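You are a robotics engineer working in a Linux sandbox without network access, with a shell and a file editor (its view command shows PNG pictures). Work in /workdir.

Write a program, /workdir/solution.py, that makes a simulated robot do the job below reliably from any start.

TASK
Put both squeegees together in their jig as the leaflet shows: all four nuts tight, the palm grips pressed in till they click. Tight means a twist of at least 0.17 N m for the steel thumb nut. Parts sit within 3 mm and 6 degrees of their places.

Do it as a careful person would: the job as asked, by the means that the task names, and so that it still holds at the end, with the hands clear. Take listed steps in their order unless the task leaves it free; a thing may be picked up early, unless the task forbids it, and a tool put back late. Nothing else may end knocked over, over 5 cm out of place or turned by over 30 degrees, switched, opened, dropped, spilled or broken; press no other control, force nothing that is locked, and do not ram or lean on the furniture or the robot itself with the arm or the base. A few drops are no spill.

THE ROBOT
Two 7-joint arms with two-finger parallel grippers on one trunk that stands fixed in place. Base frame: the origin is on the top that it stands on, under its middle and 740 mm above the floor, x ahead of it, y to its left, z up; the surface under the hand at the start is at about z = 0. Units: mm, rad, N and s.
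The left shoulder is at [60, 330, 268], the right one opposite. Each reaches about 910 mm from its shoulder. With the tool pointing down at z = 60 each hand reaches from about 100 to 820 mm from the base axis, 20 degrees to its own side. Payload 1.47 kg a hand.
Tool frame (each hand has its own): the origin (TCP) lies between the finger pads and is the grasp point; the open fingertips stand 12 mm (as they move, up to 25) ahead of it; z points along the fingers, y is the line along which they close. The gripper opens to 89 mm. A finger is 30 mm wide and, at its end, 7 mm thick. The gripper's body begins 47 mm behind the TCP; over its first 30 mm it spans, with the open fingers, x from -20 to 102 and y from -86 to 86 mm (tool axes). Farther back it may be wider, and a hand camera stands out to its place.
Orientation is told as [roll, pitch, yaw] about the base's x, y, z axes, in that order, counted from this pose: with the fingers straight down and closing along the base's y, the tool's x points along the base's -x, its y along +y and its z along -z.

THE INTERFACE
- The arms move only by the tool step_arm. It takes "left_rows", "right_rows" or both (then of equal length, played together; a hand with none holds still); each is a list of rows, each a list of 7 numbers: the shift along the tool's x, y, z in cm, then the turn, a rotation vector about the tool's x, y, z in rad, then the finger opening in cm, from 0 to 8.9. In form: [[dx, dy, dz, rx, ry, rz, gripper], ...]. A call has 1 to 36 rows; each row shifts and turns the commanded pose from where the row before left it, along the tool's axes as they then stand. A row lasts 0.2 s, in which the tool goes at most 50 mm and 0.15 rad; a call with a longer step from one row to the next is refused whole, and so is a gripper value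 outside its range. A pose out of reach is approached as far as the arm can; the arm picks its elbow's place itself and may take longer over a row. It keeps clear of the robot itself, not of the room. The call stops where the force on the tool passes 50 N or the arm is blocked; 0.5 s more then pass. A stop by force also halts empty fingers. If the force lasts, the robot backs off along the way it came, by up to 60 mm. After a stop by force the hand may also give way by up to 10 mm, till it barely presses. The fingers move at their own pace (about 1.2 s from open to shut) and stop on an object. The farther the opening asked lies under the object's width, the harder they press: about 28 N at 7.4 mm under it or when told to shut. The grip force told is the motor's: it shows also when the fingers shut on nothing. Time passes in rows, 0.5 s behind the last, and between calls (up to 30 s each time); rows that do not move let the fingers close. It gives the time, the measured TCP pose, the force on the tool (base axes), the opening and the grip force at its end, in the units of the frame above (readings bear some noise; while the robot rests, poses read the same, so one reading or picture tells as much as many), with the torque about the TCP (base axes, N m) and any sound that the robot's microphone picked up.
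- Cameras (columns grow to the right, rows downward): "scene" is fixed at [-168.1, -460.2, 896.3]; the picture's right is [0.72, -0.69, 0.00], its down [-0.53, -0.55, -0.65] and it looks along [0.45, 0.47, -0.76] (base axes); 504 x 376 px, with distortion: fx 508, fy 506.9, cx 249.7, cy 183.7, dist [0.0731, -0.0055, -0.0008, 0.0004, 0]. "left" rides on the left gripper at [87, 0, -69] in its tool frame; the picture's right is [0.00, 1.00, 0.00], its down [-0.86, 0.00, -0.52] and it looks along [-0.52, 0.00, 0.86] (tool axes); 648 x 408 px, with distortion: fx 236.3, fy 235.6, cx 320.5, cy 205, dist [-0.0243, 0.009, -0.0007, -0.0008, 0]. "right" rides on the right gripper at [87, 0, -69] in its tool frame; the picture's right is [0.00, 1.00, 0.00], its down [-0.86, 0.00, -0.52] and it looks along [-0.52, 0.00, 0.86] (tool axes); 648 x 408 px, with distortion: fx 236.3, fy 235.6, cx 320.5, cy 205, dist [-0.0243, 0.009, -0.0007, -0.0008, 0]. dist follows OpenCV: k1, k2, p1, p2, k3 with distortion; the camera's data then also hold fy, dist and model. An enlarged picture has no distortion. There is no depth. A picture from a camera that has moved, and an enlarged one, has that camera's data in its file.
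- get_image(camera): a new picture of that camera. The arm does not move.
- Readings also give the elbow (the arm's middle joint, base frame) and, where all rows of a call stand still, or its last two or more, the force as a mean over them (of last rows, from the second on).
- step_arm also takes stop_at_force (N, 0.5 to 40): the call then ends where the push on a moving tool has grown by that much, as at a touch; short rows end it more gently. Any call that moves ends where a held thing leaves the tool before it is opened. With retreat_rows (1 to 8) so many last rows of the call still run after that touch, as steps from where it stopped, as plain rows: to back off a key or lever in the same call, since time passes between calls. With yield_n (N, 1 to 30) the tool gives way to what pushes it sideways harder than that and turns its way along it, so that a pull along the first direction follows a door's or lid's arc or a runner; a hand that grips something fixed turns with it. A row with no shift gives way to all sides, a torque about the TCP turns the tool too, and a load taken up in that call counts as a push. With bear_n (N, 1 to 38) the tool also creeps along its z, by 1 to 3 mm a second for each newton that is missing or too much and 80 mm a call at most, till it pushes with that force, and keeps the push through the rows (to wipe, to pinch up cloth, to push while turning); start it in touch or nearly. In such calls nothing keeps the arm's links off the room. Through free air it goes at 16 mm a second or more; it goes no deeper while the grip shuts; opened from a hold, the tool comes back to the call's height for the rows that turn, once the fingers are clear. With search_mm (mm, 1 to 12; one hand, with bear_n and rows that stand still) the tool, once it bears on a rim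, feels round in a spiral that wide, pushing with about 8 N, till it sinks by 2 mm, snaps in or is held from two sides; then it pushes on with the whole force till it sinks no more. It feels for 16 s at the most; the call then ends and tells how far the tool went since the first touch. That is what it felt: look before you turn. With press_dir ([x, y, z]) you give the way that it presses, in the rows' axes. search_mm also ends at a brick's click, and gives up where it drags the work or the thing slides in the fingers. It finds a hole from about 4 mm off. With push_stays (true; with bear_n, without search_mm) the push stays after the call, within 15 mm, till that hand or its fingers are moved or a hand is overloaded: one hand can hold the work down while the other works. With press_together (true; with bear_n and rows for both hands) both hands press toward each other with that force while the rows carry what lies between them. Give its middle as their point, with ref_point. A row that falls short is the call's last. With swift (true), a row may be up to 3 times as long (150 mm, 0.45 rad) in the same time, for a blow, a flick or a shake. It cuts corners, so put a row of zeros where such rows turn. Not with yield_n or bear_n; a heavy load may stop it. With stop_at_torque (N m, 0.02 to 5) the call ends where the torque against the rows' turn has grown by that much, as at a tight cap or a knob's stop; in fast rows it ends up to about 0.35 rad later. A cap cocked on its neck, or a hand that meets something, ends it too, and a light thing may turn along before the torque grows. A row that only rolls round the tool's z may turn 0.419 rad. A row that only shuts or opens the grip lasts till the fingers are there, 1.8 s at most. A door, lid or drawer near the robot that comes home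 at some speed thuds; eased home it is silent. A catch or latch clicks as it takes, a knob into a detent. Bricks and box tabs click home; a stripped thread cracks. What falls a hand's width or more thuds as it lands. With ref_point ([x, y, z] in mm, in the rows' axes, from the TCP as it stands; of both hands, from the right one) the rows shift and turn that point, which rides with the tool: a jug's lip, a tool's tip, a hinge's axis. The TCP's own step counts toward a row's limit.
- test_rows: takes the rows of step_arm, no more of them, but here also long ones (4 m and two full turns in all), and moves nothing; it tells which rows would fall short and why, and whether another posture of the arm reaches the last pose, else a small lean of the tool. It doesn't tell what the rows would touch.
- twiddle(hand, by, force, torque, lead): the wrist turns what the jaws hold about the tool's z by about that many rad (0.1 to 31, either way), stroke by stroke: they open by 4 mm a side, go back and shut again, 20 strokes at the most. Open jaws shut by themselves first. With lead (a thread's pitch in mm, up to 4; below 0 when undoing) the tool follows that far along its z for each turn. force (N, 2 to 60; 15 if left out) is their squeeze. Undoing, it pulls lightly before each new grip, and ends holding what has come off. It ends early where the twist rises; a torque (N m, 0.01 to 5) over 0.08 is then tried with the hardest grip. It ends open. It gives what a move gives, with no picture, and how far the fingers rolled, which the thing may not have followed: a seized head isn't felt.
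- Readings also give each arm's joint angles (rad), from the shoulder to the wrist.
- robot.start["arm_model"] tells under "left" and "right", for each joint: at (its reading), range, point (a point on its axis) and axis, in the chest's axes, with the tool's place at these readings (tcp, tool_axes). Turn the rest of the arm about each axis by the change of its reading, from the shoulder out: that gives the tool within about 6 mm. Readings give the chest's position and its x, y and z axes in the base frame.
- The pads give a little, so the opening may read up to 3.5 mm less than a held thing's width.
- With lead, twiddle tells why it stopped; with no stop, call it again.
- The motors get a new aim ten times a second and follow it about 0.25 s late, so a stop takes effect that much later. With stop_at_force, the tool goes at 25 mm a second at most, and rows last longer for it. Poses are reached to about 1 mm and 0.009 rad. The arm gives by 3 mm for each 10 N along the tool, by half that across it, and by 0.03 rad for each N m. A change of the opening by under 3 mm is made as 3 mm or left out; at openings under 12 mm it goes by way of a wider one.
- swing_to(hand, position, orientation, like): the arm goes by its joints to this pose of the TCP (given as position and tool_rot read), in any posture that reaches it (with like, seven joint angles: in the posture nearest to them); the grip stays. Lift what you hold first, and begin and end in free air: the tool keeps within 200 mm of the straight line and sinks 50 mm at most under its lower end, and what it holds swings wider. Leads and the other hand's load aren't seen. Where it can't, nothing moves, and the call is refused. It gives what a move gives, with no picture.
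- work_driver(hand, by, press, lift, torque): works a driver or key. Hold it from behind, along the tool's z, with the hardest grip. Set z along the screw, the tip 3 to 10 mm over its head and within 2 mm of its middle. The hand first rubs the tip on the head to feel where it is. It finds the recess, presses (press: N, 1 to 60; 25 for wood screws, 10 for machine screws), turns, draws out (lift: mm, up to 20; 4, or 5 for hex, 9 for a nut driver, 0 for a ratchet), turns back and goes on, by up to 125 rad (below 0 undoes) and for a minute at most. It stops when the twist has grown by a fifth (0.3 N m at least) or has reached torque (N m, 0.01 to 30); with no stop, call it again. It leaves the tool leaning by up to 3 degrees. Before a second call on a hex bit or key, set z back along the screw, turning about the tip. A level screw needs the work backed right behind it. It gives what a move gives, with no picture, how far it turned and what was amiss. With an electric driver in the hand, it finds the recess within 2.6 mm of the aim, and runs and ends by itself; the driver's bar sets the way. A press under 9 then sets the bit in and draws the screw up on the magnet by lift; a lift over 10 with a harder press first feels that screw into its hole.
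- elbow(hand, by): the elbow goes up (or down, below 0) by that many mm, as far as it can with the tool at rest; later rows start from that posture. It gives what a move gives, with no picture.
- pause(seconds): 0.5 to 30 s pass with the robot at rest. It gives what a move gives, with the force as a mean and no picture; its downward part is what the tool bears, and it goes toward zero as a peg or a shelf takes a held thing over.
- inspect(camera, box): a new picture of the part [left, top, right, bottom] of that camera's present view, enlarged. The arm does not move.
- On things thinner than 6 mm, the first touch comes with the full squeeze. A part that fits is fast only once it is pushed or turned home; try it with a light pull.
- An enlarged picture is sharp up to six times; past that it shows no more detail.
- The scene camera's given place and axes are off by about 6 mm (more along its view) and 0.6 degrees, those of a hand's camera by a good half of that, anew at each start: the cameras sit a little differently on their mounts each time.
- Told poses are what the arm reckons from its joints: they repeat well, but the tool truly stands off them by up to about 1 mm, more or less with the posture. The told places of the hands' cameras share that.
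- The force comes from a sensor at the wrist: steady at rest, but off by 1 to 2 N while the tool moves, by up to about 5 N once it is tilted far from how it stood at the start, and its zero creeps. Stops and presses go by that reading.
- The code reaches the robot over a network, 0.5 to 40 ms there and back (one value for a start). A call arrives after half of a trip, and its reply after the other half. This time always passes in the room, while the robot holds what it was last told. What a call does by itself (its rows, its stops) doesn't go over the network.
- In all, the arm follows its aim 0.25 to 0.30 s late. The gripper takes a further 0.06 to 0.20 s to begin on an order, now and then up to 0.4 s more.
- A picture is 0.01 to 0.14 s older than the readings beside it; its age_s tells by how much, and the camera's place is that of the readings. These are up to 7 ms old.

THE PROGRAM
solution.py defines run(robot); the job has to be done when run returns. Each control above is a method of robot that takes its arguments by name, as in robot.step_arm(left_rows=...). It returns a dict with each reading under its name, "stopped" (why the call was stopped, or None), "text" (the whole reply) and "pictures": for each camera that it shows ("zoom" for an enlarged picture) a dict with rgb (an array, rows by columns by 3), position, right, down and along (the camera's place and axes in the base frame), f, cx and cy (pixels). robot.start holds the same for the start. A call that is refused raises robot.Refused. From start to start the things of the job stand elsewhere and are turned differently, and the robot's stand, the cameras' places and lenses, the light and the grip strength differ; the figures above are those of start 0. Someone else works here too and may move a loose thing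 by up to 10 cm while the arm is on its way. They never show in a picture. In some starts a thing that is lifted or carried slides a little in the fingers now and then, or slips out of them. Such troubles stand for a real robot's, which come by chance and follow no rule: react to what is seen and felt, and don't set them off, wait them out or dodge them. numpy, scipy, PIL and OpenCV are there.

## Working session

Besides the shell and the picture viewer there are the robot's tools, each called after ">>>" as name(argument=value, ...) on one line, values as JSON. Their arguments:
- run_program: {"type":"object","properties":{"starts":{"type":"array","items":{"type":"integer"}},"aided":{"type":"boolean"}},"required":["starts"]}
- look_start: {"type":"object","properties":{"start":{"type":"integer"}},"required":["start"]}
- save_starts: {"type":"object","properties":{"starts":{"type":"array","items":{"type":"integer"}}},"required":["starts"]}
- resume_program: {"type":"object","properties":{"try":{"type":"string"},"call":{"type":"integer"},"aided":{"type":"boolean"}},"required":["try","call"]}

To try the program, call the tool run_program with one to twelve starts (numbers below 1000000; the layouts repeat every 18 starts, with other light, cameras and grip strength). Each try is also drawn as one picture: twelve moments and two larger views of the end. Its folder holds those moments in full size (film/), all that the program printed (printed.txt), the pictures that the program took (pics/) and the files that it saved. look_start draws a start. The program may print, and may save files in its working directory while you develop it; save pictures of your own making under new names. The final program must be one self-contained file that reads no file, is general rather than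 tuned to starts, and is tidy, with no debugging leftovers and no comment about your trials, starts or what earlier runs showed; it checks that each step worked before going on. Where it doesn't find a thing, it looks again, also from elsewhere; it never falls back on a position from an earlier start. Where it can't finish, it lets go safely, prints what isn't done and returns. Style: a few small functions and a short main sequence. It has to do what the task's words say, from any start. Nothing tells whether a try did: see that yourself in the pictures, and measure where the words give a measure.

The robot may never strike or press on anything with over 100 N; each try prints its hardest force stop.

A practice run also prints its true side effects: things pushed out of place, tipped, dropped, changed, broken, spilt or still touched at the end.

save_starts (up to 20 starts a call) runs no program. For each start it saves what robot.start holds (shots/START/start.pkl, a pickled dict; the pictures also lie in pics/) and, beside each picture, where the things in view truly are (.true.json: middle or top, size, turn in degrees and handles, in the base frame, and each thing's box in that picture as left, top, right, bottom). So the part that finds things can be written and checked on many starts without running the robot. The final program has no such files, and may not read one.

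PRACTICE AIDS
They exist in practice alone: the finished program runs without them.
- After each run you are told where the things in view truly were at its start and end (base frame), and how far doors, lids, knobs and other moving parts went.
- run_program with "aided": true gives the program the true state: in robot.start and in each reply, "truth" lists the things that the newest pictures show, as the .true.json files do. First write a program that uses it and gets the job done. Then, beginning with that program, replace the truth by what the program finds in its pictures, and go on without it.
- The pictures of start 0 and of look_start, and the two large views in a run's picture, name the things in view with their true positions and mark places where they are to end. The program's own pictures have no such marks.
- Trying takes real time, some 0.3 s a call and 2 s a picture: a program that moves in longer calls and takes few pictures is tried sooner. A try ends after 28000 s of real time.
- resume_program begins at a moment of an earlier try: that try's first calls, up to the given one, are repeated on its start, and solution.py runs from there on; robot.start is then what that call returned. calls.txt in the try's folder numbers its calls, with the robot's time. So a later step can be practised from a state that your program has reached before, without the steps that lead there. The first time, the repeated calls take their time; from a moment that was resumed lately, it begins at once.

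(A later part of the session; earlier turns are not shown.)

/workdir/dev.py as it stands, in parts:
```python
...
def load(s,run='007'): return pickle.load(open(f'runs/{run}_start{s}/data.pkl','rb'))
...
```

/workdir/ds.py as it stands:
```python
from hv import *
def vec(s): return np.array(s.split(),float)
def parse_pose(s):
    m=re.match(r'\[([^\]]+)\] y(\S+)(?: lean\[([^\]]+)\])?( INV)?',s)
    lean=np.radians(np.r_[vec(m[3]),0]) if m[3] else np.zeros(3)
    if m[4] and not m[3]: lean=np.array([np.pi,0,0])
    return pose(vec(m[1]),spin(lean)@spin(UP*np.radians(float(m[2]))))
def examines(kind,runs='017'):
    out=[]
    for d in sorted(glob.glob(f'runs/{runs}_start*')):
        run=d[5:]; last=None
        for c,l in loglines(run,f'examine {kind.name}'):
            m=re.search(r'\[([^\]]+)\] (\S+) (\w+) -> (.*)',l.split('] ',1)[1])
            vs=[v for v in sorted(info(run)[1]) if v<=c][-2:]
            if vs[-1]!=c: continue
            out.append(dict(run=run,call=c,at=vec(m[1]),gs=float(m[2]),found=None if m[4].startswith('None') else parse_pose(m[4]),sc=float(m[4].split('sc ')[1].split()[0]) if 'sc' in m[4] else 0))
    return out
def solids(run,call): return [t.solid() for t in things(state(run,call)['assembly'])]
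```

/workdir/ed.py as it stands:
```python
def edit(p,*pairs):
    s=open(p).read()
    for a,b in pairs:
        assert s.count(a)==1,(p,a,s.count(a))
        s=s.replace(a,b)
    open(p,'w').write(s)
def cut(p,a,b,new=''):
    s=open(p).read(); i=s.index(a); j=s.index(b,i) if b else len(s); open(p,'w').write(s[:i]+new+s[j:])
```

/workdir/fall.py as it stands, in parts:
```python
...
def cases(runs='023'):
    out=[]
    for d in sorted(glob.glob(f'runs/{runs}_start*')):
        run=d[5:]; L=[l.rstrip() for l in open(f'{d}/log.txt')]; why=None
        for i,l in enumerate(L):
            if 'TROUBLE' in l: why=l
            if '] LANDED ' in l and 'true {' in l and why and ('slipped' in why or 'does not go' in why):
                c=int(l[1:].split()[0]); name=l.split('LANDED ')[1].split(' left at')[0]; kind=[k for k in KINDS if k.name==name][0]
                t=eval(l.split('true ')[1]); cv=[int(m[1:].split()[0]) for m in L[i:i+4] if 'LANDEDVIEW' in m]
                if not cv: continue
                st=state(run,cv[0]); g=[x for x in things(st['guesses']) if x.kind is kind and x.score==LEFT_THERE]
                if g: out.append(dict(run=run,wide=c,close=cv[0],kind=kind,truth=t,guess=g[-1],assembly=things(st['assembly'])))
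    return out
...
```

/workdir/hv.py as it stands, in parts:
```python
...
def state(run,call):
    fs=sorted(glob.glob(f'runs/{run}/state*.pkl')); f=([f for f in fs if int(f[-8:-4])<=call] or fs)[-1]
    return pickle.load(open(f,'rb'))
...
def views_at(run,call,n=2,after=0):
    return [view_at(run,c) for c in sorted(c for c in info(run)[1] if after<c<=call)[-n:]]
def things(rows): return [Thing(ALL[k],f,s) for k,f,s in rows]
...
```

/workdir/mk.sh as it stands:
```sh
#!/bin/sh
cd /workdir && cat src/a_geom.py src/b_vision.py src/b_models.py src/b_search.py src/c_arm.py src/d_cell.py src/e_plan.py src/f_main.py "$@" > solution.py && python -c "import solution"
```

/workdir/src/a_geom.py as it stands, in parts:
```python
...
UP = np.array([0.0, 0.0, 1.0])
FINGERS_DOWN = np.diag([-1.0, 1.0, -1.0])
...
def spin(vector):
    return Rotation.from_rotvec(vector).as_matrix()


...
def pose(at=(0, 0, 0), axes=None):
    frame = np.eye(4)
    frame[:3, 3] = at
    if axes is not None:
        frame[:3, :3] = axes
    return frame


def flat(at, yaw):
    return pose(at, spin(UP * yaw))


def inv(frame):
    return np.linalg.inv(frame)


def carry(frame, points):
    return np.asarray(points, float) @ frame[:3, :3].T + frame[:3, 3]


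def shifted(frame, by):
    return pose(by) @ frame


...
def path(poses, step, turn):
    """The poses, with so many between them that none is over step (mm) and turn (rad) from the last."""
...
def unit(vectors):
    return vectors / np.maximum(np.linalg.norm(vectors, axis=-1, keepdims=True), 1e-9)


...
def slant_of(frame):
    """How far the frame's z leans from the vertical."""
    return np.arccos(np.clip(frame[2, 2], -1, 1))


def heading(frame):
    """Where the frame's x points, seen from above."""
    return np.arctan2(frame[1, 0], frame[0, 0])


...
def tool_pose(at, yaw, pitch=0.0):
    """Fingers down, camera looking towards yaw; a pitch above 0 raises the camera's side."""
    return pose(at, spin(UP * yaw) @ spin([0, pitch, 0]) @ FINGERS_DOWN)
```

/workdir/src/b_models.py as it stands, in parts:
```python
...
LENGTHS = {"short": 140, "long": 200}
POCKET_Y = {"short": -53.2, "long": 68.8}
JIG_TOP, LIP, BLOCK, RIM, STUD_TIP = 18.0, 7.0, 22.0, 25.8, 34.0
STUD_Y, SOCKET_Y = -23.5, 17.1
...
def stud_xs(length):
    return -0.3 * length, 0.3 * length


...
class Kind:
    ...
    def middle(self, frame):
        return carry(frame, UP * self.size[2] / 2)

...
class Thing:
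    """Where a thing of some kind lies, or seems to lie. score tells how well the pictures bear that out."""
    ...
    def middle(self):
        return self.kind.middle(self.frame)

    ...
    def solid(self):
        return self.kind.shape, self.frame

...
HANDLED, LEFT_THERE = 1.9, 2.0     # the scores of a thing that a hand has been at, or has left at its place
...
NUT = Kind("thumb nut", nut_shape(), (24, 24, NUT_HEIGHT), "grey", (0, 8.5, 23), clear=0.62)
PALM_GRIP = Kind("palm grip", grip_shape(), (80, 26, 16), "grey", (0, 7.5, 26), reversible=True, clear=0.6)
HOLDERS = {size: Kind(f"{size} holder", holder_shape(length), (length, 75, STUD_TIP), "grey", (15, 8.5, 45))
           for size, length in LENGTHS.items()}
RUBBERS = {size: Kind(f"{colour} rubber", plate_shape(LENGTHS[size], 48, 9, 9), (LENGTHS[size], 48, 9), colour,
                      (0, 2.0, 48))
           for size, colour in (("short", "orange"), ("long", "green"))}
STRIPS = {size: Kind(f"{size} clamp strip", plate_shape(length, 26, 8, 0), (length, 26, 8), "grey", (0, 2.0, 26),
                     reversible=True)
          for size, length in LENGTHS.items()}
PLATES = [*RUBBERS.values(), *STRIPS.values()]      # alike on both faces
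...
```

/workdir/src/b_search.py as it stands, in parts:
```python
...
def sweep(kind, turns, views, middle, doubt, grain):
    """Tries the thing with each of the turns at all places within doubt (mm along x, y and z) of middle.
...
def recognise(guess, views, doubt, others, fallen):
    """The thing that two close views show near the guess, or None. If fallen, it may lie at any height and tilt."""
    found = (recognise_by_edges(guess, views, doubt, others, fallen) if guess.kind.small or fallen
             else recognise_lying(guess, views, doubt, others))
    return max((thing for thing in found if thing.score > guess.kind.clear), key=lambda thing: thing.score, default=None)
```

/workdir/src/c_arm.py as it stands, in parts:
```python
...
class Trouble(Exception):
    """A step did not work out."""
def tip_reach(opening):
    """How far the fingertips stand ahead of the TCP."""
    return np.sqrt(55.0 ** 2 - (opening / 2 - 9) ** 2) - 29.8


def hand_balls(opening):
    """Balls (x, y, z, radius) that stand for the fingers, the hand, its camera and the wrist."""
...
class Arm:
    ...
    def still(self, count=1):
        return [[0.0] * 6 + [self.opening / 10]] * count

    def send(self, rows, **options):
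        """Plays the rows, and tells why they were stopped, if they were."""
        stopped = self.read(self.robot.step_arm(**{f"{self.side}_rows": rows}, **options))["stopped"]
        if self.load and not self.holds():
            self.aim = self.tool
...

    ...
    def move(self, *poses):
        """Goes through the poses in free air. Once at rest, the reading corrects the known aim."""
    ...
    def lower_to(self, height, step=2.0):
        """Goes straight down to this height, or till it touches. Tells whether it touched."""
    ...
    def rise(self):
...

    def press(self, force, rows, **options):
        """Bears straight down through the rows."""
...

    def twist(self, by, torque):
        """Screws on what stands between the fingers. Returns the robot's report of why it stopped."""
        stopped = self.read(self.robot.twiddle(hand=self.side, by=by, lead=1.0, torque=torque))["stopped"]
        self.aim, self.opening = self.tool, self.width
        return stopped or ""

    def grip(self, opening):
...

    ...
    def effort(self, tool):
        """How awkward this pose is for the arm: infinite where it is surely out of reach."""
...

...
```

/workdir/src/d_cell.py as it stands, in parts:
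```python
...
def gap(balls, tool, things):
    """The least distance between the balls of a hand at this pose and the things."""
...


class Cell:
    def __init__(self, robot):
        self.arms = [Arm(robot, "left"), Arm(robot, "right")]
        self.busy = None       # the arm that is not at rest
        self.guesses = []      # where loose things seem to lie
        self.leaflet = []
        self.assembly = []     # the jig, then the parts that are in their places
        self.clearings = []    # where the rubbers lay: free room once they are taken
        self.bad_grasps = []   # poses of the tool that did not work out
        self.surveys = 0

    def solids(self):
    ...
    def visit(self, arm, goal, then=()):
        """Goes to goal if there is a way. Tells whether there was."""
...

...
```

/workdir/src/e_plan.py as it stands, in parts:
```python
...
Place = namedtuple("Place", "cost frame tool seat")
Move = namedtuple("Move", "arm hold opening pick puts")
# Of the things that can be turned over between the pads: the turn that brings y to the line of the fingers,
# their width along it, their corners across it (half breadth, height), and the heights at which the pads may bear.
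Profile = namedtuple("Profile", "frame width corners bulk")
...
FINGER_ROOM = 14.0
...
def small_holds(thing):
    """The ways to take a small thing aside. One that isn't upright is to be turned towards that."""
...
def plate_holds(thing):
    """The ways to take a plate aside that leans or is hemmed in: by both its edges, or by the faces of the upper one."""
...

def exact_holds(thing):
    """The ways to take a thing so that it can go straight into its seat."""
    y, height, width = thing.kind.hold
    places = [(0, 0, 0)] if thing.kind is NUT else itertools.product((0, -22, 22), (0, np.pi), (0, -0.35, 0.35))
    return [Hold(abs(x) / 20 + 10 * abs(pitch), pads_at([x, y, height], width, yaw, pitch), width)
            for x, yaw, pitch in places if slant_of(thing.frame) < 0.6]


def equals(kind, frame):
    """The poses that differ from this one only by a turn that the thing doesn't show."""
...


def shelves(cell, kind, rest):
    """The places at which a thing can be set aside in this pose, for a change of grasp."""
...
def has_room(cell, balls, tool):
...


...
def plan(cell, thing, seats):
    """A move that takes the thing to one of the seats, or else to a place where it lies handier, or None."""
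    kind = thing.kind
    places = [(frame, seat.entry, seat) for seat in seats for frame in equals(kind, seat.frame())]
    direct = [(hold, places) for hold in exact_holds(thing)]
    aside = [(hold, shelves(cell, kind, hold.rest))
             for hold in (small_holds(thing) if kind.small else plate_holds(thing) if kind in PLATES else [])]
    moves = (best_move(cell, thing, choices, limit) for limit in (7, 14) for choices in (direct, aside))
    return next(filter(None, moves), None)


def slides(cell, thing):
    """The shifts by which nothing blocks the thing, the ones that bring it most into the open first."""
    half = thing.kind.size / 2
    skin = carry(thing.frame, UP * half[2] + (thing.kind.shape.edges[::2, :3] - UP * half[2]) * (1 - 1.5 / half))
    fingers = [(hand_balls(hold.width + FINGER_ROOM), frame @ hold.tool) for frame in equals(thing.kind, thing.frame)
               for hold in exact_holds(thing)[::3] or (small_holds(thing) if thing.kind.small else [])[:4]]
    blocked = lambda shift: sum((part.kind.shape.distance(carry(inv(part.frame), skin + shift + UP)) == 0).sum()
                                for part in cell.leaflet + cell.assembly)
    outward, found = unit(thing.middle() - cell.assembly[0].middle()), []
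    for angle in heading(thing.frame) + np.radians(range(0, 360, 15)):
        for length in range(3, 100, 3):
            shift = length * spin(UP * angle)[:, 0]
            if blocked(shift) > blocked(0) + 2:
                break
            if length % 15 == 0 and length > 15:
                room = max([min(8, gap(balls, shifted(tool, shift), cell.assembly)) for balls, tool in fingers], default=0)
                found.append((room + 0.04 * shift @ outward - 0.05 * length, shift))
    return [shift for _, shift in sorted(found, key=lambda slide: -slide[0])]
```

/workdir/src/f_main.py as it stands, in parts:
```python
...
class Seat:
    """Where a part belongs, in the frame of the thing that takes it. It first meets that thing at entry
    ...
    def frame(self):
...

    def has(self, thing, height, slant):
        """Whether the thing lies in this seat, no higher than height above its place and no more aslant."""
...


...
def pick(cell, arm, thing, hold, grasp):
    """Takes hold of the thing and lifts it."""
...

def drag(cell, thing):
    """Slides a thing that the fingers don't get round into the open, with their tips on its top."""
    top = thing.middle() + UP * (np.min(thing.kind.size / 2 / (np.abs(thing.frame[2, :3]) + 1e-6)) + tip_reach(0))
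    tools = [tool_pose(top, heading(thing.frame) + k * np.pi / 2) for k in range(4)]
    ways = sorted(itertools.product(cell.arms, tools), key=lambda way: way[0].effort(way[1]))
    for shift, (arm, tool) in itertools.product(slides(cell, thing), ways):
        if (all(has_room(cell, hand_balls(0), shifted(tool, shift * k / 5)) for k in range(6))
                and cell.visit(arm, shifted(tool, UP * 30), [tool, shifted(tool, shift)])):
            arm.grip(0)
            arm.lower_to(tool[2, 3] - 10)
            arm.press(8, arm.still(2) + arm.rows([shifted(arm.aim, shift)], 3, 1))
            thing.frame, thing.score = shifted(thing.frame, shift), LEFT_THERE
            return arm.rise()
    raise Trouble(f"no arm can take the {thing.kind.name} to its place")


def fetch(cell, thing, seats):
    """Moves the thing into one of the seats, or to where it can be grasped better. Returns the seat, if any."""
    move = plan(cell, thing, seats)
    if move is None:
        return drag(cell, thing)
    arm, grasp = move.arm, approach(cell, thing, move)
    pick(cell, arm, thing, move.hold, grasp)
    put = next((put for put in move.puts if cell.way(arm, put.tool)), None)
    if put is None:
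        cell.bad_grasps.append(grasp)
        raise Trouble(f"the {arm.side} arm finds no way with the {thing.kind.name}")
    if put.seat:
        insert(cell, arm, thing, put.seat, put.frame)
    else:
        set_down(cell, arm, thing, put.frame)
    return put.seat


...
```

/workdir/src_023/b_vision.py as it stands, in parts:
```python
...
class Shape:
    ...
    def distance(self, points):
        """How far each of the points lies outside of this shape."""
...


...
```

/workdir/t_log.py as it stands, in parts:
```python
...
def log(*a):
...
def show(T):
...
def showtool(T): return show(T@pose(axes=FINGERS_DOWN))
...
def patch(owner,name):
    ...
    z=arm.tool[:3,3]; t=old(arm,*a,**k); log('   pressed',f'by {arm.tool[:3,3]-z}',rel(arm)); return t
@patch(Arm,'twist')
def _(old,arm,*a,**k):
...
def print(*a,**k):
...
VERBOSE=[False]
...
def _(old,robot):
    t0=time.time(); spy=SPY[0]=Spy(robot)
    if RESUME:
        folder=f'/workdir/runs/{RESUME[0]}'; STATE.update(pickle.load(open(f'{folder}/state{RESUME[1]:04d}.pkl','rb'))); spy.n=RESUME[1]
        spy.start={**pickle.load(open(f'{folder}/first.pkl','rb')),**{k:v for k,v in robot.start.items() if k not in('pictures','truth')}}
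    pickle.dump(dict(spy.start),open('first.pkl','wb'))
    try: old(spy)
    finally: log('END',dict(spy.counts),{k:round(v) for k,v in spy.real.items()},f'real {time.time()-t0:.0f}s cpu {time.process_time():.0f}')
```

```bash
cd /workdir && cat > f5.py <<'E'
from fall import *
import sys,time,os
from multiprocessing import Pool
RUNS=sys.argv[1]; C=cases(RUNS)
def rec(i):
    c=C[i]; tr=c['truth']; g=c['guess']; vs=views_at(c['run'],c['close'])
    g=Thing(g.kind,shifted(g.frame,np.r_[tr['centre'][:2]-g.middle()[:2]+[7,-9],0]),LEFT_THERE)
    t=recognise(g,vs,22,[t.solid() for t in c['assembly']],True); return t and t.frame
if not os.path.exists(f'v/rec{RUNS}.pkl'):
    with Pool(2) as p: pickle.dump(p.map(rec,range(len(C)),1),open(f'v/rec{RUNS}.pkl','wb'))
F=pickle.load(open(f'v/rec{RUNS}.pkl','rb'))
class R:
    def __init__(s,st): s.start=st
Cell.way=lambda s,arm,goal,then=():True
def seats_for(kind,A):
    jig=A[0]; H={s:Thing(HOLDERS[s],jig.frame@pose([0,POCKET_Y[s],18])) for s in LENGTHS}; out=[]
    for s,h in H.items():
        if kind is HOLDERS[s]: out.append(Seat(kind,jig,(0,POCKET_Y[s],JIG_TOP),5,3.5))
        if kind is RUBBERS[s]: out.append(Seat(kind,h,(0,STUD_Y-9,LIP),27,22))
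        if kind is STRIPS[s]: out.append(Seat(kind,h,(0,STUD_Y,LIP+9),18,13))
        if kind is NUT: out+=[Seat(NUT,h,(x,STUD_Y,LIP+17),10,8.7) for x in stud_xs(LENGTHS[s])]
        if kind is PALM_GRIP: out.append(Seat(kind,h,(0,SOCKET_Y,BLOCK),4,3.3))
    return [s for s in out if not any(p.kind is kind and s.has(p,5,1) for p in A)]
def mkcell(c):
    st=state(c['run'],c['close']); cell=Cell(R(pickle.load(open(f"runs/{c['run']}/first.pkl",'rb')))); cell.assembly=c['assembly']; cell.leaflet=things(st['leaflet'])
    cell.guesses=[g for g in things(st['guesses']) if g.score<1]; k=st['clearings']; cell.clearings=k if np.shape(k[0])==(4,4) else [flat((a+b)/2,np.arctan2(*(b-a)[1::-1])) for a,b in zip(k[::2],k[1::2])]
    return cell
tool_s=lambda T:show(T@pose(axes=FINGERS_DOWN)).replace('yaw','y')
np.set_printoptions(precision=0)
for c,f in zip(C,F):
    if f is None: continue
    cell=mkcell(c); t=Thing(c['kind'],f); seats=seats_for(t.kind,cell.assembly); t0=time.time(); name=f"{c['run'][9:]}_{c['close']} {t.kind.name[:12]} t{c['truth']['tilt']}"
    if any(s.has(t,s.caught+0.5,0.2) for s in seats): continue
    m=plan(cell,t,seats)
    if m is None: print(name,'DRAG',slides(cell,t)[:2],f'{time.time()-t0:.0f}s')
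    elif not m.puts[0].seat or m.opening<m.hold.width+13: print(name,m.arm.side,'ROUGH'*m.hold.rough,f'w{m.hold.width:.0f}/{m.opening:.0f} x{m.hold.tool[0,3]:.0f} c{m.hold.cost:.1f}+{m.pick.cost:.1f}',tool_s(m.pick.tool),'->',tool_s(m.puts[0].tool),f'{time.time()-t0:.0f}s')
E
export OMP_NUM_THREADS=1 OPENBLAS_NUM_THREADS=1; time python f5.py 023
```

```text
0_293 green rubber t31 left  w48/55 x0 c0.0+1.9 [395. -19.  65.] y 90.15 lean [  0. -32.] -> [407. -20.  77.] y 90.13 lean [0. 0.] 0s
0_545 thumb nut t90 right  w23/37 x-20 c4.8+0.0 [ 343. -304.   40.] y -163.17 lean [-6. 19.] -> [380. 175.  42.] y -120.00 lean [ 42. -24.] 2s
0_788 palm grip t0 right  w80/89 x-0 c8.0+0.0 [ 252. -244.   33.] y -179.86 lean [-0. 40.] -> [375. 182.  35.] y -150.00 lean [ 14. -25.] 3s
1_251 green rubber t39 right ROUGH w14/28 x-82 c9.6+1.2 [350. 281.  60.] y -90.58 lean [ -0. -35.] -> [373. -34.  63.] y -90.00 lean [ -0. -34.] 0s
10_321 orange rubbe t46 left ROUGH w19/33 x0 c5.8+0.2 [ 286. -120.   65.] y 89.81 lean [ 0. 11.] -> [410. 176.  58.] y 90.00 lean [ 0. 34.] 0s
10_605 thumb nut t64 right  w23/37 x-15 c1.5+2.0 [196. 187.  32.] y -177.12 lean [  1. -22.] -> [ 401. -329.   43.] y 180.00 lean [ 0. 20.] 2s
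16_781 thumb nut t180 left  w23/37 x-8 c9.7+0.3 [216. -76.  38.] y 66.92 lean [-45.  19.] -> [407. 499.  43.] y -150.00 lean [-10.  17.] 3s
17_275 green rubber t61 right ROUGH w9/23 x0 c3.6+0.3 [287.  20.  70.] y -174.50 lean [-29.  -5.] -> [ 403. -316.   65.] y 90.00 lean [ 0. 34.] 0s
17_753 palm grip t90 right  w80/89 x-0 c4.4+2.9 [272. -13.  41.] y -84.73 lean [-20.  -2.] -> [383. 186.  36.] y -150.00 lean [ 24. -42.] 1s
17_1086 palm grip t4 left  w80/89 x-0 c3.7+0.3 [304. -88.  77.] y 91.60 lean [20.  1.] -> [ 388. -227.   36.] y 120.00 lean [-38. -22.] 2s
3_1239 palm grip t180 left  w80/89 x-0 c7.8+1.7 [ 219. -161.   25.] y -166.48 lean [ 11. -47.] -> [395. 255.  35.] y 180.00 lean [ 0. 20.] 2s
4_872 thumb nut t180 left  w23/37 x-8 c9.7+0.1 [ 450. -265.   37.] y 133.99 lean [-35. -34.] -> [408. 311.  43.] y 180.00 lean [ 0. 20.] 3s
6_286 orange rubbe t34 right ROUGH w49/56 x-35 c4.2+2.4 [231.  39.  32.] y -90.15 lean [ -0. -17.] -> [ 389. -279.   40.] y -90.00 lean [-0.  0.] 0s
7_150 long holder t20 DRAG [array([  2., -30.,   0.]), array([ -6., -29.,   0.])] 0s
8_545 thumb nut t90 right  w23/37 x-20 c4.8+0.7 [ 277. -487.   41.] y 47.53 lean [ 15. -14.] -> [332. 125.  42.] y -120.00 lean [ 42. -24.] 1s
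8_717 thumb nut t180 right  w23/37 x-8 c9.7+0.0 [321.  97.  38.] y -109.72 lean [ 46. -16.] -> [ 357. -461.   43.] y 150.00 lean [10. 17.] 3s
real	6m43.805s
user	12m45.408s
sys	0m5.148s
```

```bash
cd /workdir && grep -A8 "slipped" runs/020_start377/log.txt | grep -v PRINT | cut -c1-200 | head -14; ls runs/020_start377/state* | tr '\n' ' '; head -3 runs/020_start377/calls.txt; tail -2 runs/020_start377/calls.txt
```

```text
[303 428s] TROUBLE the long clamp strip slipped out of the fingers at [266.2  77.  107.8] y179.6 lean[ 0.5 -0.1]
[304 429s] FIND long clamp strip
[309 434s] examine long clamp strip [266.  77.  14.] 2.0 left -> None
[319 443s] examine long clamp strip [271. 112.  18.] 0.47 left -> None
[345 472s] survey ['[560.5 -18.3   0. ] y-89.3 lean[-0.3 26.4]'] jig ; short ho 0.41; long hol ; orange r ; green ru ; short cl 0.99; long cla 0.44 0.36; palm gri 0.90 0.49 0.45; thumb nu 0.94 0.89 0.
[373 510s] survey ['[556.5 -20.3   0. ] y-89.3 lean[-0.3 26.4]'] jig ; short ho 0.40; long hol ; orange r ; green ru ; short cl 0.96 0.42; long cla 0.56 0.47; palm gri 0.95 0.54 0.45; thumb nu 0.91 0.
[378 524s] examine long clamp strip [290.  21.  39.] 2.0 right -> None
[388 533s] examine long clamp strip [271. 110.  18.] 0.77 right -> [269.  112.5   5.7] y0.1 lean[-8.4  1.2] sc 0.66 
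[388 533s] TROUBLE no arm can take the long clamp strip to its place at [306.6  69.5 170.1] y-115.5
runs/020_start377/state0104.pkl runs/020_start377/state0109.pkl runs/020_start377/state0150.pkl runs/020_start377/state0190.pkl runs/020_start377/state0234.pkl runs/020_start377/state0284.pkl runs/020_start377/state0304.pkl runs/020_start377/state0388.pkl runs/020_start377/state0393.pkl runs/020_start377/state0398.pkl runs/020_start377/state0486.pkl runs/020_start377/state0491.pkl runs/020_start377/state0496.pkl runs/020_start377/state0501.pkl runs/020_start377/state0572.pkl runs/020_start377/state0577.pkl runs/020_start377/state0582.pkl 1 1.4 s step_arm
2 3.0 s step_arm
3 3.0 s test_rows
588 771.1 s test_rows
589 776.4 s step_arm
```

```bash
cd /workdir && cat > t_opt.py <<'E'
RESUME=("020_start377",304); VERBOSE[0]=True
@patch(None,'fill')
def _(old,cell,*seats):
    if seats[0].kind is NUT: raise Trouble('enough')
    old(cell,*seats)
E
./mk.sh t_log.py t_opt.py
```

```text
(no output)
```

>>> resume_program(try="020_start377", call=304, aided=true)

```text
start 377: the program ran to its end; ended at 801 s after 135 calls; force stops 0; side effects: none; picture: runs/024_start377/film.png
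truly, at the start (base frame, mm): squeegee jig middle [290.0, -25.0, 12.0], turned 0.0 degrees; long squeegee holder middle [547.0, 307.0, 25.0], turned -125.0 degrees; green squeegee rubber middle [389.0, -315.0, 20.0], turned -90.0 degrees; long clamp strip middle [314.0, 275.0, 19.0], turned -90.0 degrees; short squeegee holder middle [489.0, -416.0, 25.0], turned -77.0 degrees; orange squeegee rubber middle [389.0, 275.0, 20.0], turned -90.0 degrees; short clamp strip middle [314.0, -315.0, 19.0], turned -90.0 degrees; steel thumb nut middle [255.0, 374.0, 17.0], turned 71.0 degrees; steel thumb nut middle [231.0, 270.0, 17.0], turned 106.0 degrees; palm grip middle [110.0, 171.0, 8.0], turned 34.0 degrees; steel thumb nut middle [250.0, -360.0, 17.0], turned -90.0 degrees; palm grip middle [250.0, -245.0, 16.0], turned -90.0 degrees; squeegees parts board middle [380.0, -315.0, 8.0], turned -90.0 degrees; squeegees parts board middle [380.0, 275.0, 8.0], turned -90.0 degrees; leaflet middle [655.0, -20.0, 133.0], turned -90.0 degrees
truly, at the end (base frame, mm): squeegee jig middle [290.0, -25.0, 12.0], turned 0.0 degrees; long squeegee holder middle [290.0, 45.0, 35.0], turned 0.0 degrees; green squeegee rubber middle [291.0, 13.0, 30.0], turned 0.0 degrees; long clamp strip middle [271.0, 118.0, 4.0], turned 0.0 degrees; short squeegee holder middle [291.0, -78.0, 35.0], turned 0.0 degrees; orange squeegee rubber middle [291.0, -109.0, 30.0], turned 0.0 degrees; short clamp strip middle [314.0, -315.0, 19.0], turned -90.0 degrees; steel thumb nut middle [258.0, 381.0, 17.0], turned 71.0 degrees; steel thumb nut middle [234.0, 277.0, 17.0], turned 105.0 degrees; palm grip middle [110.0, 171.0, 8.0], turned 34.0 degrees; steel thumb nut middle [250.0, -360.0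, 17.0], turned -90.0 degrees; steel thumb nut middle [105.0, -425.0, 9.0], turned -56.0 degrees; palm grip middle [250.0, -245.0, 16.0], turned -90.0 degrees
Stopped, since the long clamp strip could not be fitted. Not fitted: short clamp strip, long clamp strip, thum
```

```bash
cd /workdir && cut -c1-230 runs/024_start377/log.txt | head -32; ls runs/024_start377/*.jpg | head -4
```

```text
[304 0s] FIND long clamp strip
[307 433s]      ~ elbow {'hand': 'left', 'by': 100} [1.894, -1.025, -1.018, 2.635] [177.2, 540.1, 443.9]
[310 435s] examine long clamp strip [266.  77.  14.] 2.0 left -> [270.3 110.8   8.1] y179.1 lean[-40.6  -0.4] sc 0.69 | true d[ 1.3  2.4 -0.9] y0.0 tilt46
[310 435s]  plan None calls 0
[313 453s]      ~ elbow {'hand': 'left', 'by': 100} [1.129, -0.272, -0.363, 2.826] [62.9, 365.9, 562.9]
[315 458s]    lowered True over goal 14.7 z 45.5
[316 461s]      ~ step_arm {'bear_n': 8} | 
[316 461s]    pressed by [ -5.4  26.5 -13.1] z 32.4
[317 462s] FIND long clamp strip
[322 467s] examine long clamp strip [263. 142.  11.] 2.0 left -> [269.3 108.5   8.7] y179.8 lean[-46.4   0.2] sc 0.96 | true d[ 0.3  0.4 -0.5] y0.0 tilt46
[322 467s]  plan None calls 0
[325 486s]    lowered True over goal 16.0 z 47.7
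[326 489s]      ~ step_arm {'bear_n': 8} | 
[326 489s]    pressed by [ -5.8  26.  -15.5] z 32.2
[327 491s] FIND long clamp strip
[332 495s] examine long clamp strip [262. 140.  11.] 2.0 left -> [269.  109.5   8.6] y179.9 lean[-42.9   0.1] sc 0.77 | true d[-0.   0.2 -0.5] y0.0 tilt45
[332 495s]  plan None calls 0
[335 513s]    lowered True over goal 14.9 z 46.3
[336 516s]      ~ step_arm {'bear_n': 8} | 
[336 516s]    pressed by [ -6.3  25.4 -14.1] z 32.2
[337 518s] FIND long clamp strip
[342 522s] examine long clamp strip [261. 141.  11.] 2.0 left -> [269.3 108.8   7.1] y179.8 lean[-45.9   0.1] sc 0.97 | true d[ 0.3 -0.4 -2.2] y0.0 tilt45
[342 522s]  plan None calls 0
[345 537s]    lowered True over goal 17.3 z 47.3
[346 540s]      ~ step_arm {'bear_n': 8} | 
[346 540s]    pressed by [ -6.6  26.5 -14.9] z 32.4
[347 541s] FIND long clamp strip
[352 546s] examine long clamp strip [262. 141.  10.] 2.0 left -> [269.2 108.9   8.2] y179.9 lean[-45.6   0.1] sc 0.99 | true d[ 0.2 -0.3 -1. ] y0.0 tilt45
[352 546s]  plan None calls 0
[355 562s]    lowered True over goal 15.4 z 46.6
[356 565s]      ~ step_arm {'bear_n': 8} | 
[356 565s]    pressed by [ -6.1  25.  -14.1] z 32.5
runs/024_start377/o0310_examine.jpg
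runs/024_start377/o0322_examine.jpg
runs/024_start377/o0332_examine.jpg
runs/024_start377/o0342_examine.jpg
```

```bash
cd /workdir && grep -E "examine|TROUBLE|plan [lr]" runs/024_start377/log.txt | cut -c1-190 | tail -9; python -c "
import cv2
cv2.imwrite('v/m1.png',cv2.imread('runs/024_start377/o0322_examine.jpg'))"
```

```text
[352 546s] examine long clamp strip [262. 141.  10.] 2.0 left -> [269.2 108.9   8.2] y179.9 lean[-45.6   0.1] sc 0.99 | true d[ 0.2 -0.3 -1. ] y0.0 tilt45
[362 571s] examine long clamp strip [262. 141.  11.] 2.0 left -> [269.6 109.    8.1] y-179.9 lean[-45.6  -0. ] sc 1.01 | true d[ 0.6 -0.2 -1.1] y0.0 tilt45
[372 599s] examine long clamp strip [262. 141.  11.] 2.0 left -> [269.1 110.8   5.9] y-179.2 lean[-11.9   2.6] sc 0.61 | true d[ 0.3 -0.4 -2.1] y0.0 tilt45
[382 628s] examine long clamp strip [261. 141.  10.] 2.0 left -> [269.3 109.1   7.4] y179.8 lean[-45.3   0.2] sc 0.96 | true d[ 0.3 -0.1 -1.8] y0.0 tilt45
[392 654s] examine long clamp strip [262. 141.  10.] 2.0 left -> [275.5 114.5   3.6] y-0.5 lean[17.  -0.2] sc 0.78 | true d[ 6.5  1.3 -4.6] y0.0 tilt45
[402 683s] examine long clamp strip [276. 188.   7.] 2.0 left -> None
[412 723s] examine long clamp strip [270. 111.   5.] 1.9 left -> [269.9 109.4   8.4] y-0.1 lean[-45.1   0.1] sc 0.98 | true d[-0.1  0.2 -0.8] y0.0 tilt45
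[422 748s] examine long clamp strip [262. 141.  11.] 2.0 left -> [269.7 109.2   8.8] y-0.1 lean[-45.1   0.1] sc 1.02 | true d[-0.3  0.  -0.4] y0.0 tilt44
[432 775s] examine long clamp strip [262. 141.  12.] 2.0 left -> [269.6 109.1   8.4] y179.8 lean[-45.    0.1] sc 1.03 | true d[-0.4 -0.  -0.7] y0.0 tilt44
```

View /workdir/v/m1.png

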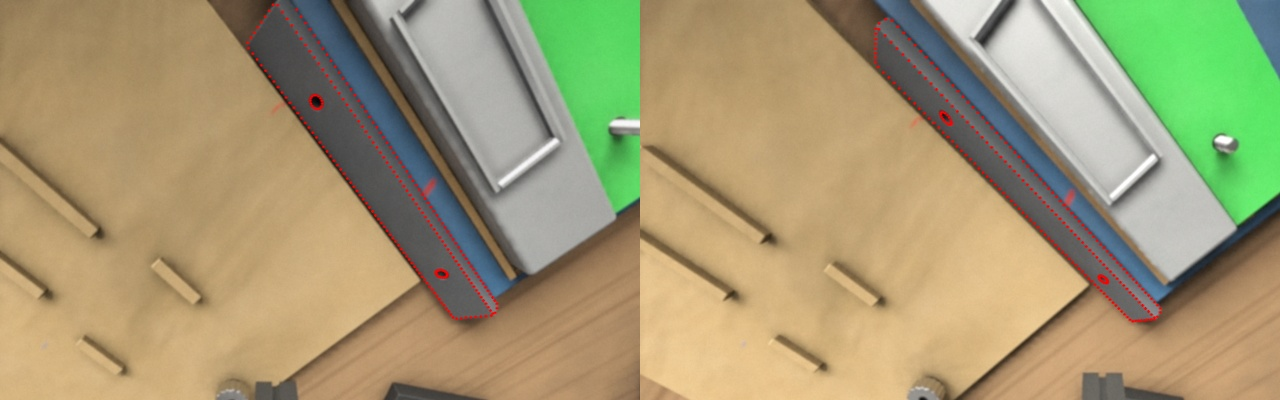

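```bash
cd /workdir && python - <<'E'
from ed import *
cut('src/e_plan.py','def slides','',new='''def free_shifts(cell, thing):
    """The shifts in which nothing known blocks the thing, each with how well it brings that into the open."""
    kind, half, jig = thing.kind, thing.kind.size / 2, cell.assembly[0]
    skin = carry(thing.frame, UP * half[2] + (kind.shape.edges[::2, :3] - UP * half[2]) * (1 - 1.5 / half)) + UP
    holds = (exact_holds(thing) + other_holds(thing))[::1 + (kind is not NUT)]
    fingers = [(hand_balls(hold.width + FINGER_ROOM), frame @ hold.tool)
               for frame in equals(kind, thing.frame)[:6] for hold in sorted(holds, key=lambda hold: hold.cost)[:12]]
    inside = lambda shift: sum((part.kind.shape.distance(carry(inv(part.frame), skin + shift)) == 0).sum()
                               for part in cell.leaflet + cell.assembly)
    touching = inside(0)
    for angle in heading(thing.frame) + np.radians(range(0, 360, 30)):
        shifts = np.outer(range(4, 101, 4), spin(UP * angle)[:, 0])
        for shift in list(itertools.takewhile(lambda shift: inside(shift) < touching + 3, shifts))[6::6]:
            room = max([min(8, gap(balls, shifted(tool, shift), cell.assembly)) for balls, tool in fingers], default=0)
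            yield shift, room + 0.03 * shift @ unit(thing.middle() - jig.middle()) - 0.04 * np.linalg.norm(shift)


def slides(cell, thing):
    """The ways to slide a thing with shut fingers, from behind it or with their tips on its top, the best first."""
    reach = lambda way: np.min(thing.kind.size / 2 / (np.abs(way @ thing.frame[:3, :3]) + 1e-6))
    middle, balls, found = thing.middle(), hand_balls(0), []
    for (shift, merit), turn in itertools.product(free_shifts(cell, thing), np.arange(4) * np.pi / 2):
        way, yaw = unit(shift), heading(thing.frame) + turn
        behind = middle - way * (reach(way) + np.abs(way @ spin(UP * yaw)) @ [15, 7, 0] + 4)
        for tips, on_top in (behind - UP * 1.5, False), (behind + UP * 2, False), (middle + UP * reach(UP), True):
            tool = tool_pose(tips + UP * tip_reach(0), yaw)
            worn = sum(np.linalg.norm(at - middle) < 10 and old.on_top == on_top and unit(old.shift) @ way > 0.7
                       for at, old in cell.slid)
            if all(has_room(cell, balls, shifted(tool, shift * k / 4)) for k in range(5)):
                found += [Slide(arm.effort(tool) + 8 * worn + 5 * on_top * slant_of(thing.frame) - merit,
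                                arm, tool, shift, on_top) for arm in cell.arms if arm.effort(tool) < np.inf]
    return sorted(found, key=lambda slide: slide.cost)
''')
edit('src/e_plan.py',
('''    aside = [(hold, shelves(cell, kind, hold.rest))
             for hold in (small_holds(thing) if kind.small else plate_holds(thing) if kind in PLATES else [])]
''','''    aside = [(hold, shelves(cell, kind, hold.rest)) for hold in other_holds(thing)]
'''),
('''def exact_holds(thing):''','''def other_holds(thing):
    return small_holds(thing) if thing.kind.small else plate_holds(thing) if thing.kind in PLATES else []


def exact_holds(thing):'''),
('''Move = namedtuple("Move", "arm hold opening pick puts")
''','''Move = namedtuple("Move", "arm hold opening pick puts")
Slide = namedtuple("Slide", "cost arm tool shift on_top")
'''))
edit('src/d_cell.py',("        self.surveys = 0\n","        self.slid = []         # where things lay when they were slid, and how that was done\n        self.surveys = 0\n"))
cut('src/f_main.py','def drag','def fetch',new='''def slide_free(cell, thing):
    """Slides a thing that the fingers don't get round into the open."""
    for slide in slides(cell, thing)[:40]:
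        _, arm, tool, shift, on_top = slide
        if cell.visit(arm, shifted(tool, UP * 30), [tool, shifted(tool, shift)]):
            cell.slid.append((thing.middle(), slide))
            arm.grip(0)
            if arm.lower_to(tool[2, 3] - 10 * on_top) == on_top:
                arm.sweep(shift + 4 * unit(shift), on_top)
                thing.frame = shifted(thing.frame, (arm.tool - tool)[:3, 3] * [0.7, 0.7, 0])
            thing.score = LEFT_THERE
            return arm.rise()
    raise Trouble(f"no arm can take the {thing.kind.name} to its place")


''')
edit('src/f_main.py',("return drag(cell, thing)","return slide_free(cell, thing)"))
edit('src/c_arm.py',('''    def twist(self''','''    def sweep(self, shift, bearing):
        """Goes sideways, bearing down or else till it meets resistance."""
        rows = self.rows([shifted(self.aim, shift)], 3.5, 1) + self.still(2)
        if bearing:
            return self.press(7, self.still(2) + rows)
        self.send(rows, stop_at_force=9)
        self.aim = self.tool
        self.move(shifted(self.aim, -2 * unit(shift)))

    def twist(self'''))
edit('t_log.py',("@patch(Arm,'twist')","""@patch(Arm,'sweep')
def _(old,arm,shift,bearing):
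    z=arm.tool[:3,3]; old(arm,shift,bearing); log('   swept',showtool(arm.tool),'top' if bearing else 'behind',shift,'went',arm.tool[:3,3]-z)
@patch(Arm,'twist')"""))
edit('f5.py',("slides(cell,t)[:2]","[(round(s.cost,1),s.shift,s.on_top) for s in slides(cell,t)[:3]]"))
E
./mk.sh t_log.py t_opt.py; python f5.py 023 | grep DRAG
```

```text
7_150 long holder t20 DRAG [(np.float64(-6.8), array([  1., -28.,   0.]), False), (np.float64(-6.8), array([  1., -28.,   0.]), False), (np.float64(-6.7), array([  1., -28.,   0.]), False)] 0s
```

>>> resume_program(try="020_start377", call=304, aided=true)

```text
start 377: the program ran to its end; ended at 804 s after 234 calls; force stops 0; side effects: none; picture: runs/025_start377/film.png
truly, at the start (base frame, mm): squeegee jig middle [290.0, -25.0, 12.0], turned 0.0 degrees; long squeegee holder middle [547.0, 307.0, 25.0], turned -125.0 degrees; green squeegee rubber middle [389.0, -315.0, 20.0], turned -90.0 degrees; long clamp strip middle [314.0, 275.0, 19.0], turned -90.0 degrees; short squeegee holder middle [489.0, -416.0, 25.0], turned -77.0 degrees; orange squeegee rubber middle [389.0, 275.0, 20.0], turned -90.0 degrees; short clamp strip middle [314.0, -315.0, 19.0], turned -90.0 degrees; steel thumb nut middle [255.0, 374.0, 17.0], turned 71.0 degrees; steel thumb nut middle [231.0, 270.0, 17.0], turned 106.0 degrees; palm grip middle [110.0, 171.0, 8.0], turned 34.0 degrees; steel thumb nut middle [250.0, -360.0, 17.0], turned -90.0 degrees; palm grip middle [250.0, -245.0, 16.0], turned -90.0 degrees; squeegees parts board middle [380.0, -315.0, 8.0], turned -90.0 degrees; squeegees parts board middle [380.0, 275.0, 8.0], turned -90.0 degrees; leaflet middle [655.0, -20.0, 133.0], turned -90.0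 degrees
truly, at the end (base frame, mm): squeegee jig middle [290.0, -25.0, 12.0], turned 0.0 degrees; long squeegee holder middle [290.0, 45.0, 35.0], turned 0.0 degrees; green squeegee rubber middle [291.0, 13.0, 30.0], turned 0.0 degrees; long clamp strip middle [290.0, 21.0, 38.0], turned 0.0 degrees; short squeegee holder middle [291.0, -77.0, 35.0], turned 0.0 degrees; orange squeegee rubber middle [291.0, -109.0, 30.0], turned 0.0 degrees; short clamp strip middle [291.0, -101.0, 38.0], turned -180.0 degrees; steel thumb nut middle [255.0, 381.0, 17.0], turned 70.0 degrees; steel thumb nut middle [229.0, 278.0, 17.0], turned 105.0 degrees; palm grip middle [110.0, 171.0, 8.0], turned 34.0 degrees; steel thumb nut middle [250.0, -360.0, 17.0], turned -90.0 degrees; steel thumb nut middle [105.0, -425.0, 9.0], turned -56.0 degrees; palm grip middle [250.0, -245.0, 16.0], turned -90.0 degrees
Trouble: something is in the way of the fingers at the long clamp strip
Trouble: the long clamp strip slipped out of the fingers
Trouble: the short clamp strip slipped out of the fingers
Stopped, since enough. Not fitted: thumb nut, thumb nut, thumb nut, thumb nut, palm grip, palm grip.
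```

```bash
cd /workdir && cut -c1-200 runs/025_start377/log.txt | grep -v "elbow" | head -40
```

```text
[304 0s] FIND long clamp strip
[310 435s] examine long clamp strip [266.  77.  14.] 2.0 left -> [268.9 108.1  14.1] y177.5 lean[-44.8  -2.9] sc 0.59 | true d[-0.3 -0.1  5. ] y0.0 tilt46
[314 447s]  plan right open 41 ROUGH cost 3.7+3.5+0.6 from [267.4 120.1  34.5] y178.2 lean[-27.6  -3.7] to [ 388.8 -314.    44.5] y-90.0 ASIDE calls 4
[318 454s]   last look [ 0.  -2.1  2.1]r[-0.2  1.9  1.9] sc 0.64
[321 461s]    lowered True over goal 7.7 z 42.2
[321 461s] TROUBLE something is in the way of the fingers at the long clamp strip at [267.2 123.6  42.2] y-179.2 lean[-27.3  -5. ]
[322 462s] FIND long clamp strip
[327 468s] examine long clamp strip [269. 114.  17.] 1.9 right -> [269.3 109.4  10.9] y-179.4 lean[-46.7  -0.5] sc 1.15 | true d[0.3 1.3 1.7] y0.0 tilt46
[327 468s]  plan None calls 0
[336 497s]    swept [358.7 113.4  37. ] y-179.4 behind [-32.   -0.3   0. ] went [-30.6  -0.2  -0.1]
[337 499s] FIND long clamp strip
[343 505s] examine long clamp strip [249. 112.  14.] 2.0 left -> [242.1 114.7  -0.1] y179.4 sc 0.89 | true d[ 0.1 -0.3 -0.1] y0.0 tilt0
[343 505s]  plan None calls 0
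[346 524s]    lowered True over goal 10.0 z 32.3
[347 527s]      ~ step_arm {'bear_n': 7} | 
[347 527s]    pressed by [-14.   26.2   0. ] z 32.3
[347 527s]    swept [228.6 140.8  32.3] y179.4 lean[-0.2 -0.1] top [-15.7  27.9   0. ] went [-14.   26.2   0. ]
[348 529s] FIND long clamp strip
[353 534s] examine long clamp strip [233. 133.   4.] 2.0 left -> [239.  118.3   0.4] y178.8 sc 1.02 | true d[ 0.  -0.7  0.4] y-1.0 tilt0
[357 545s]  plan right open 40 ROUGH cost 3.3+2.7+0.4 from [157.  120.   28.1] y-1.2 to [ 390.  -232.    41.4] y-90.0 ASIDE calls 4
[361 553s]   last look [-0.5  1.   0. ]r[-0.  -0.   0.5] sc 0.96
[365 561s]   picked: w 25.9 hold off [0.1 0.2 0.5]r[ 0.  -0.   0.3]
[370 569s] TROUBLE the long clamp strip slipped out of the fingers at [ 388.7 -232.4   46.9] y-89.8 lean[-0.3 -0.1]
[372 572s] FIND long clamp strip
[378 579s] examine long clamp strip [ 389. -314.   12.] 2.0 right -> [ 400.1 -306.7   16.6] y-65.3 sc 1.15 | true d[1.1 0.3 1.6] y-65.0 tilt0
[380 579s]  plan right open 40 cost 0.0+0.4+0.2 from [ 400.1 -306.7   43.7] y114.7 to [290.1  21.1  79.7] y-179.6 seat calls 2
[385 594s]   last look [-0.1  0.6 -0. ]r[0. 0. 0.] sc 0.81
[392 606s]   picked: w 25.9 hold off [-0.2 -0.1 -0.1]r[ 0.2  0.  -0. ]
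[400 613s]   sight [-0.3  1.3  0.3]r[0. 0. 0.] sc 0.69 load sc 0.86
[409 625s]    lowered True over goal 6.2 part vs seat [-0.1  0.6  3.2]r[ 0.1 -0.1 -0.2]
[417 638s]    lowered True over goal 2.4 z 66.8
[418 640s]      ~ step_arm {'bear_n': 10} | 
[418 640s]    pressed by [ 0.1  0.2 -0.1] z 66.7
[419 642s]    push -0.7 clicks [False, False]
[426 649s]   check True [ 0.5 -0.2  0.7]r[ 0.1 -0.1 -0.2] sc 0.87 | true d[0.3 1.2 1.7] y0.0 tilt0
[426 649s] FIND short clamp strip
[432 658s] examine short clamp strip [ 314. -314.   18.] 0.95 right -> [ 314.9 -314.7   16.1] y90.2 sc 0.74 | true d[0.9 0.3 1.1] y-90.0 tilt0
[434 658s]  plan right open 40 cost 0.0+0.9+0.2 from [ 314.9 -314.7   43.1] y-89.8 to [ 289.3 -100.2   79.6] y-179.8 seat calls 2
[439 668s]   last look [-0.3  0.1 -0. ]r[ 0.  0. -0.] sc 0.88
[446 680s]   picked: w 25.9 hold off [0.  0.5 0.8]r[-0.  -0.2  0.1]
```

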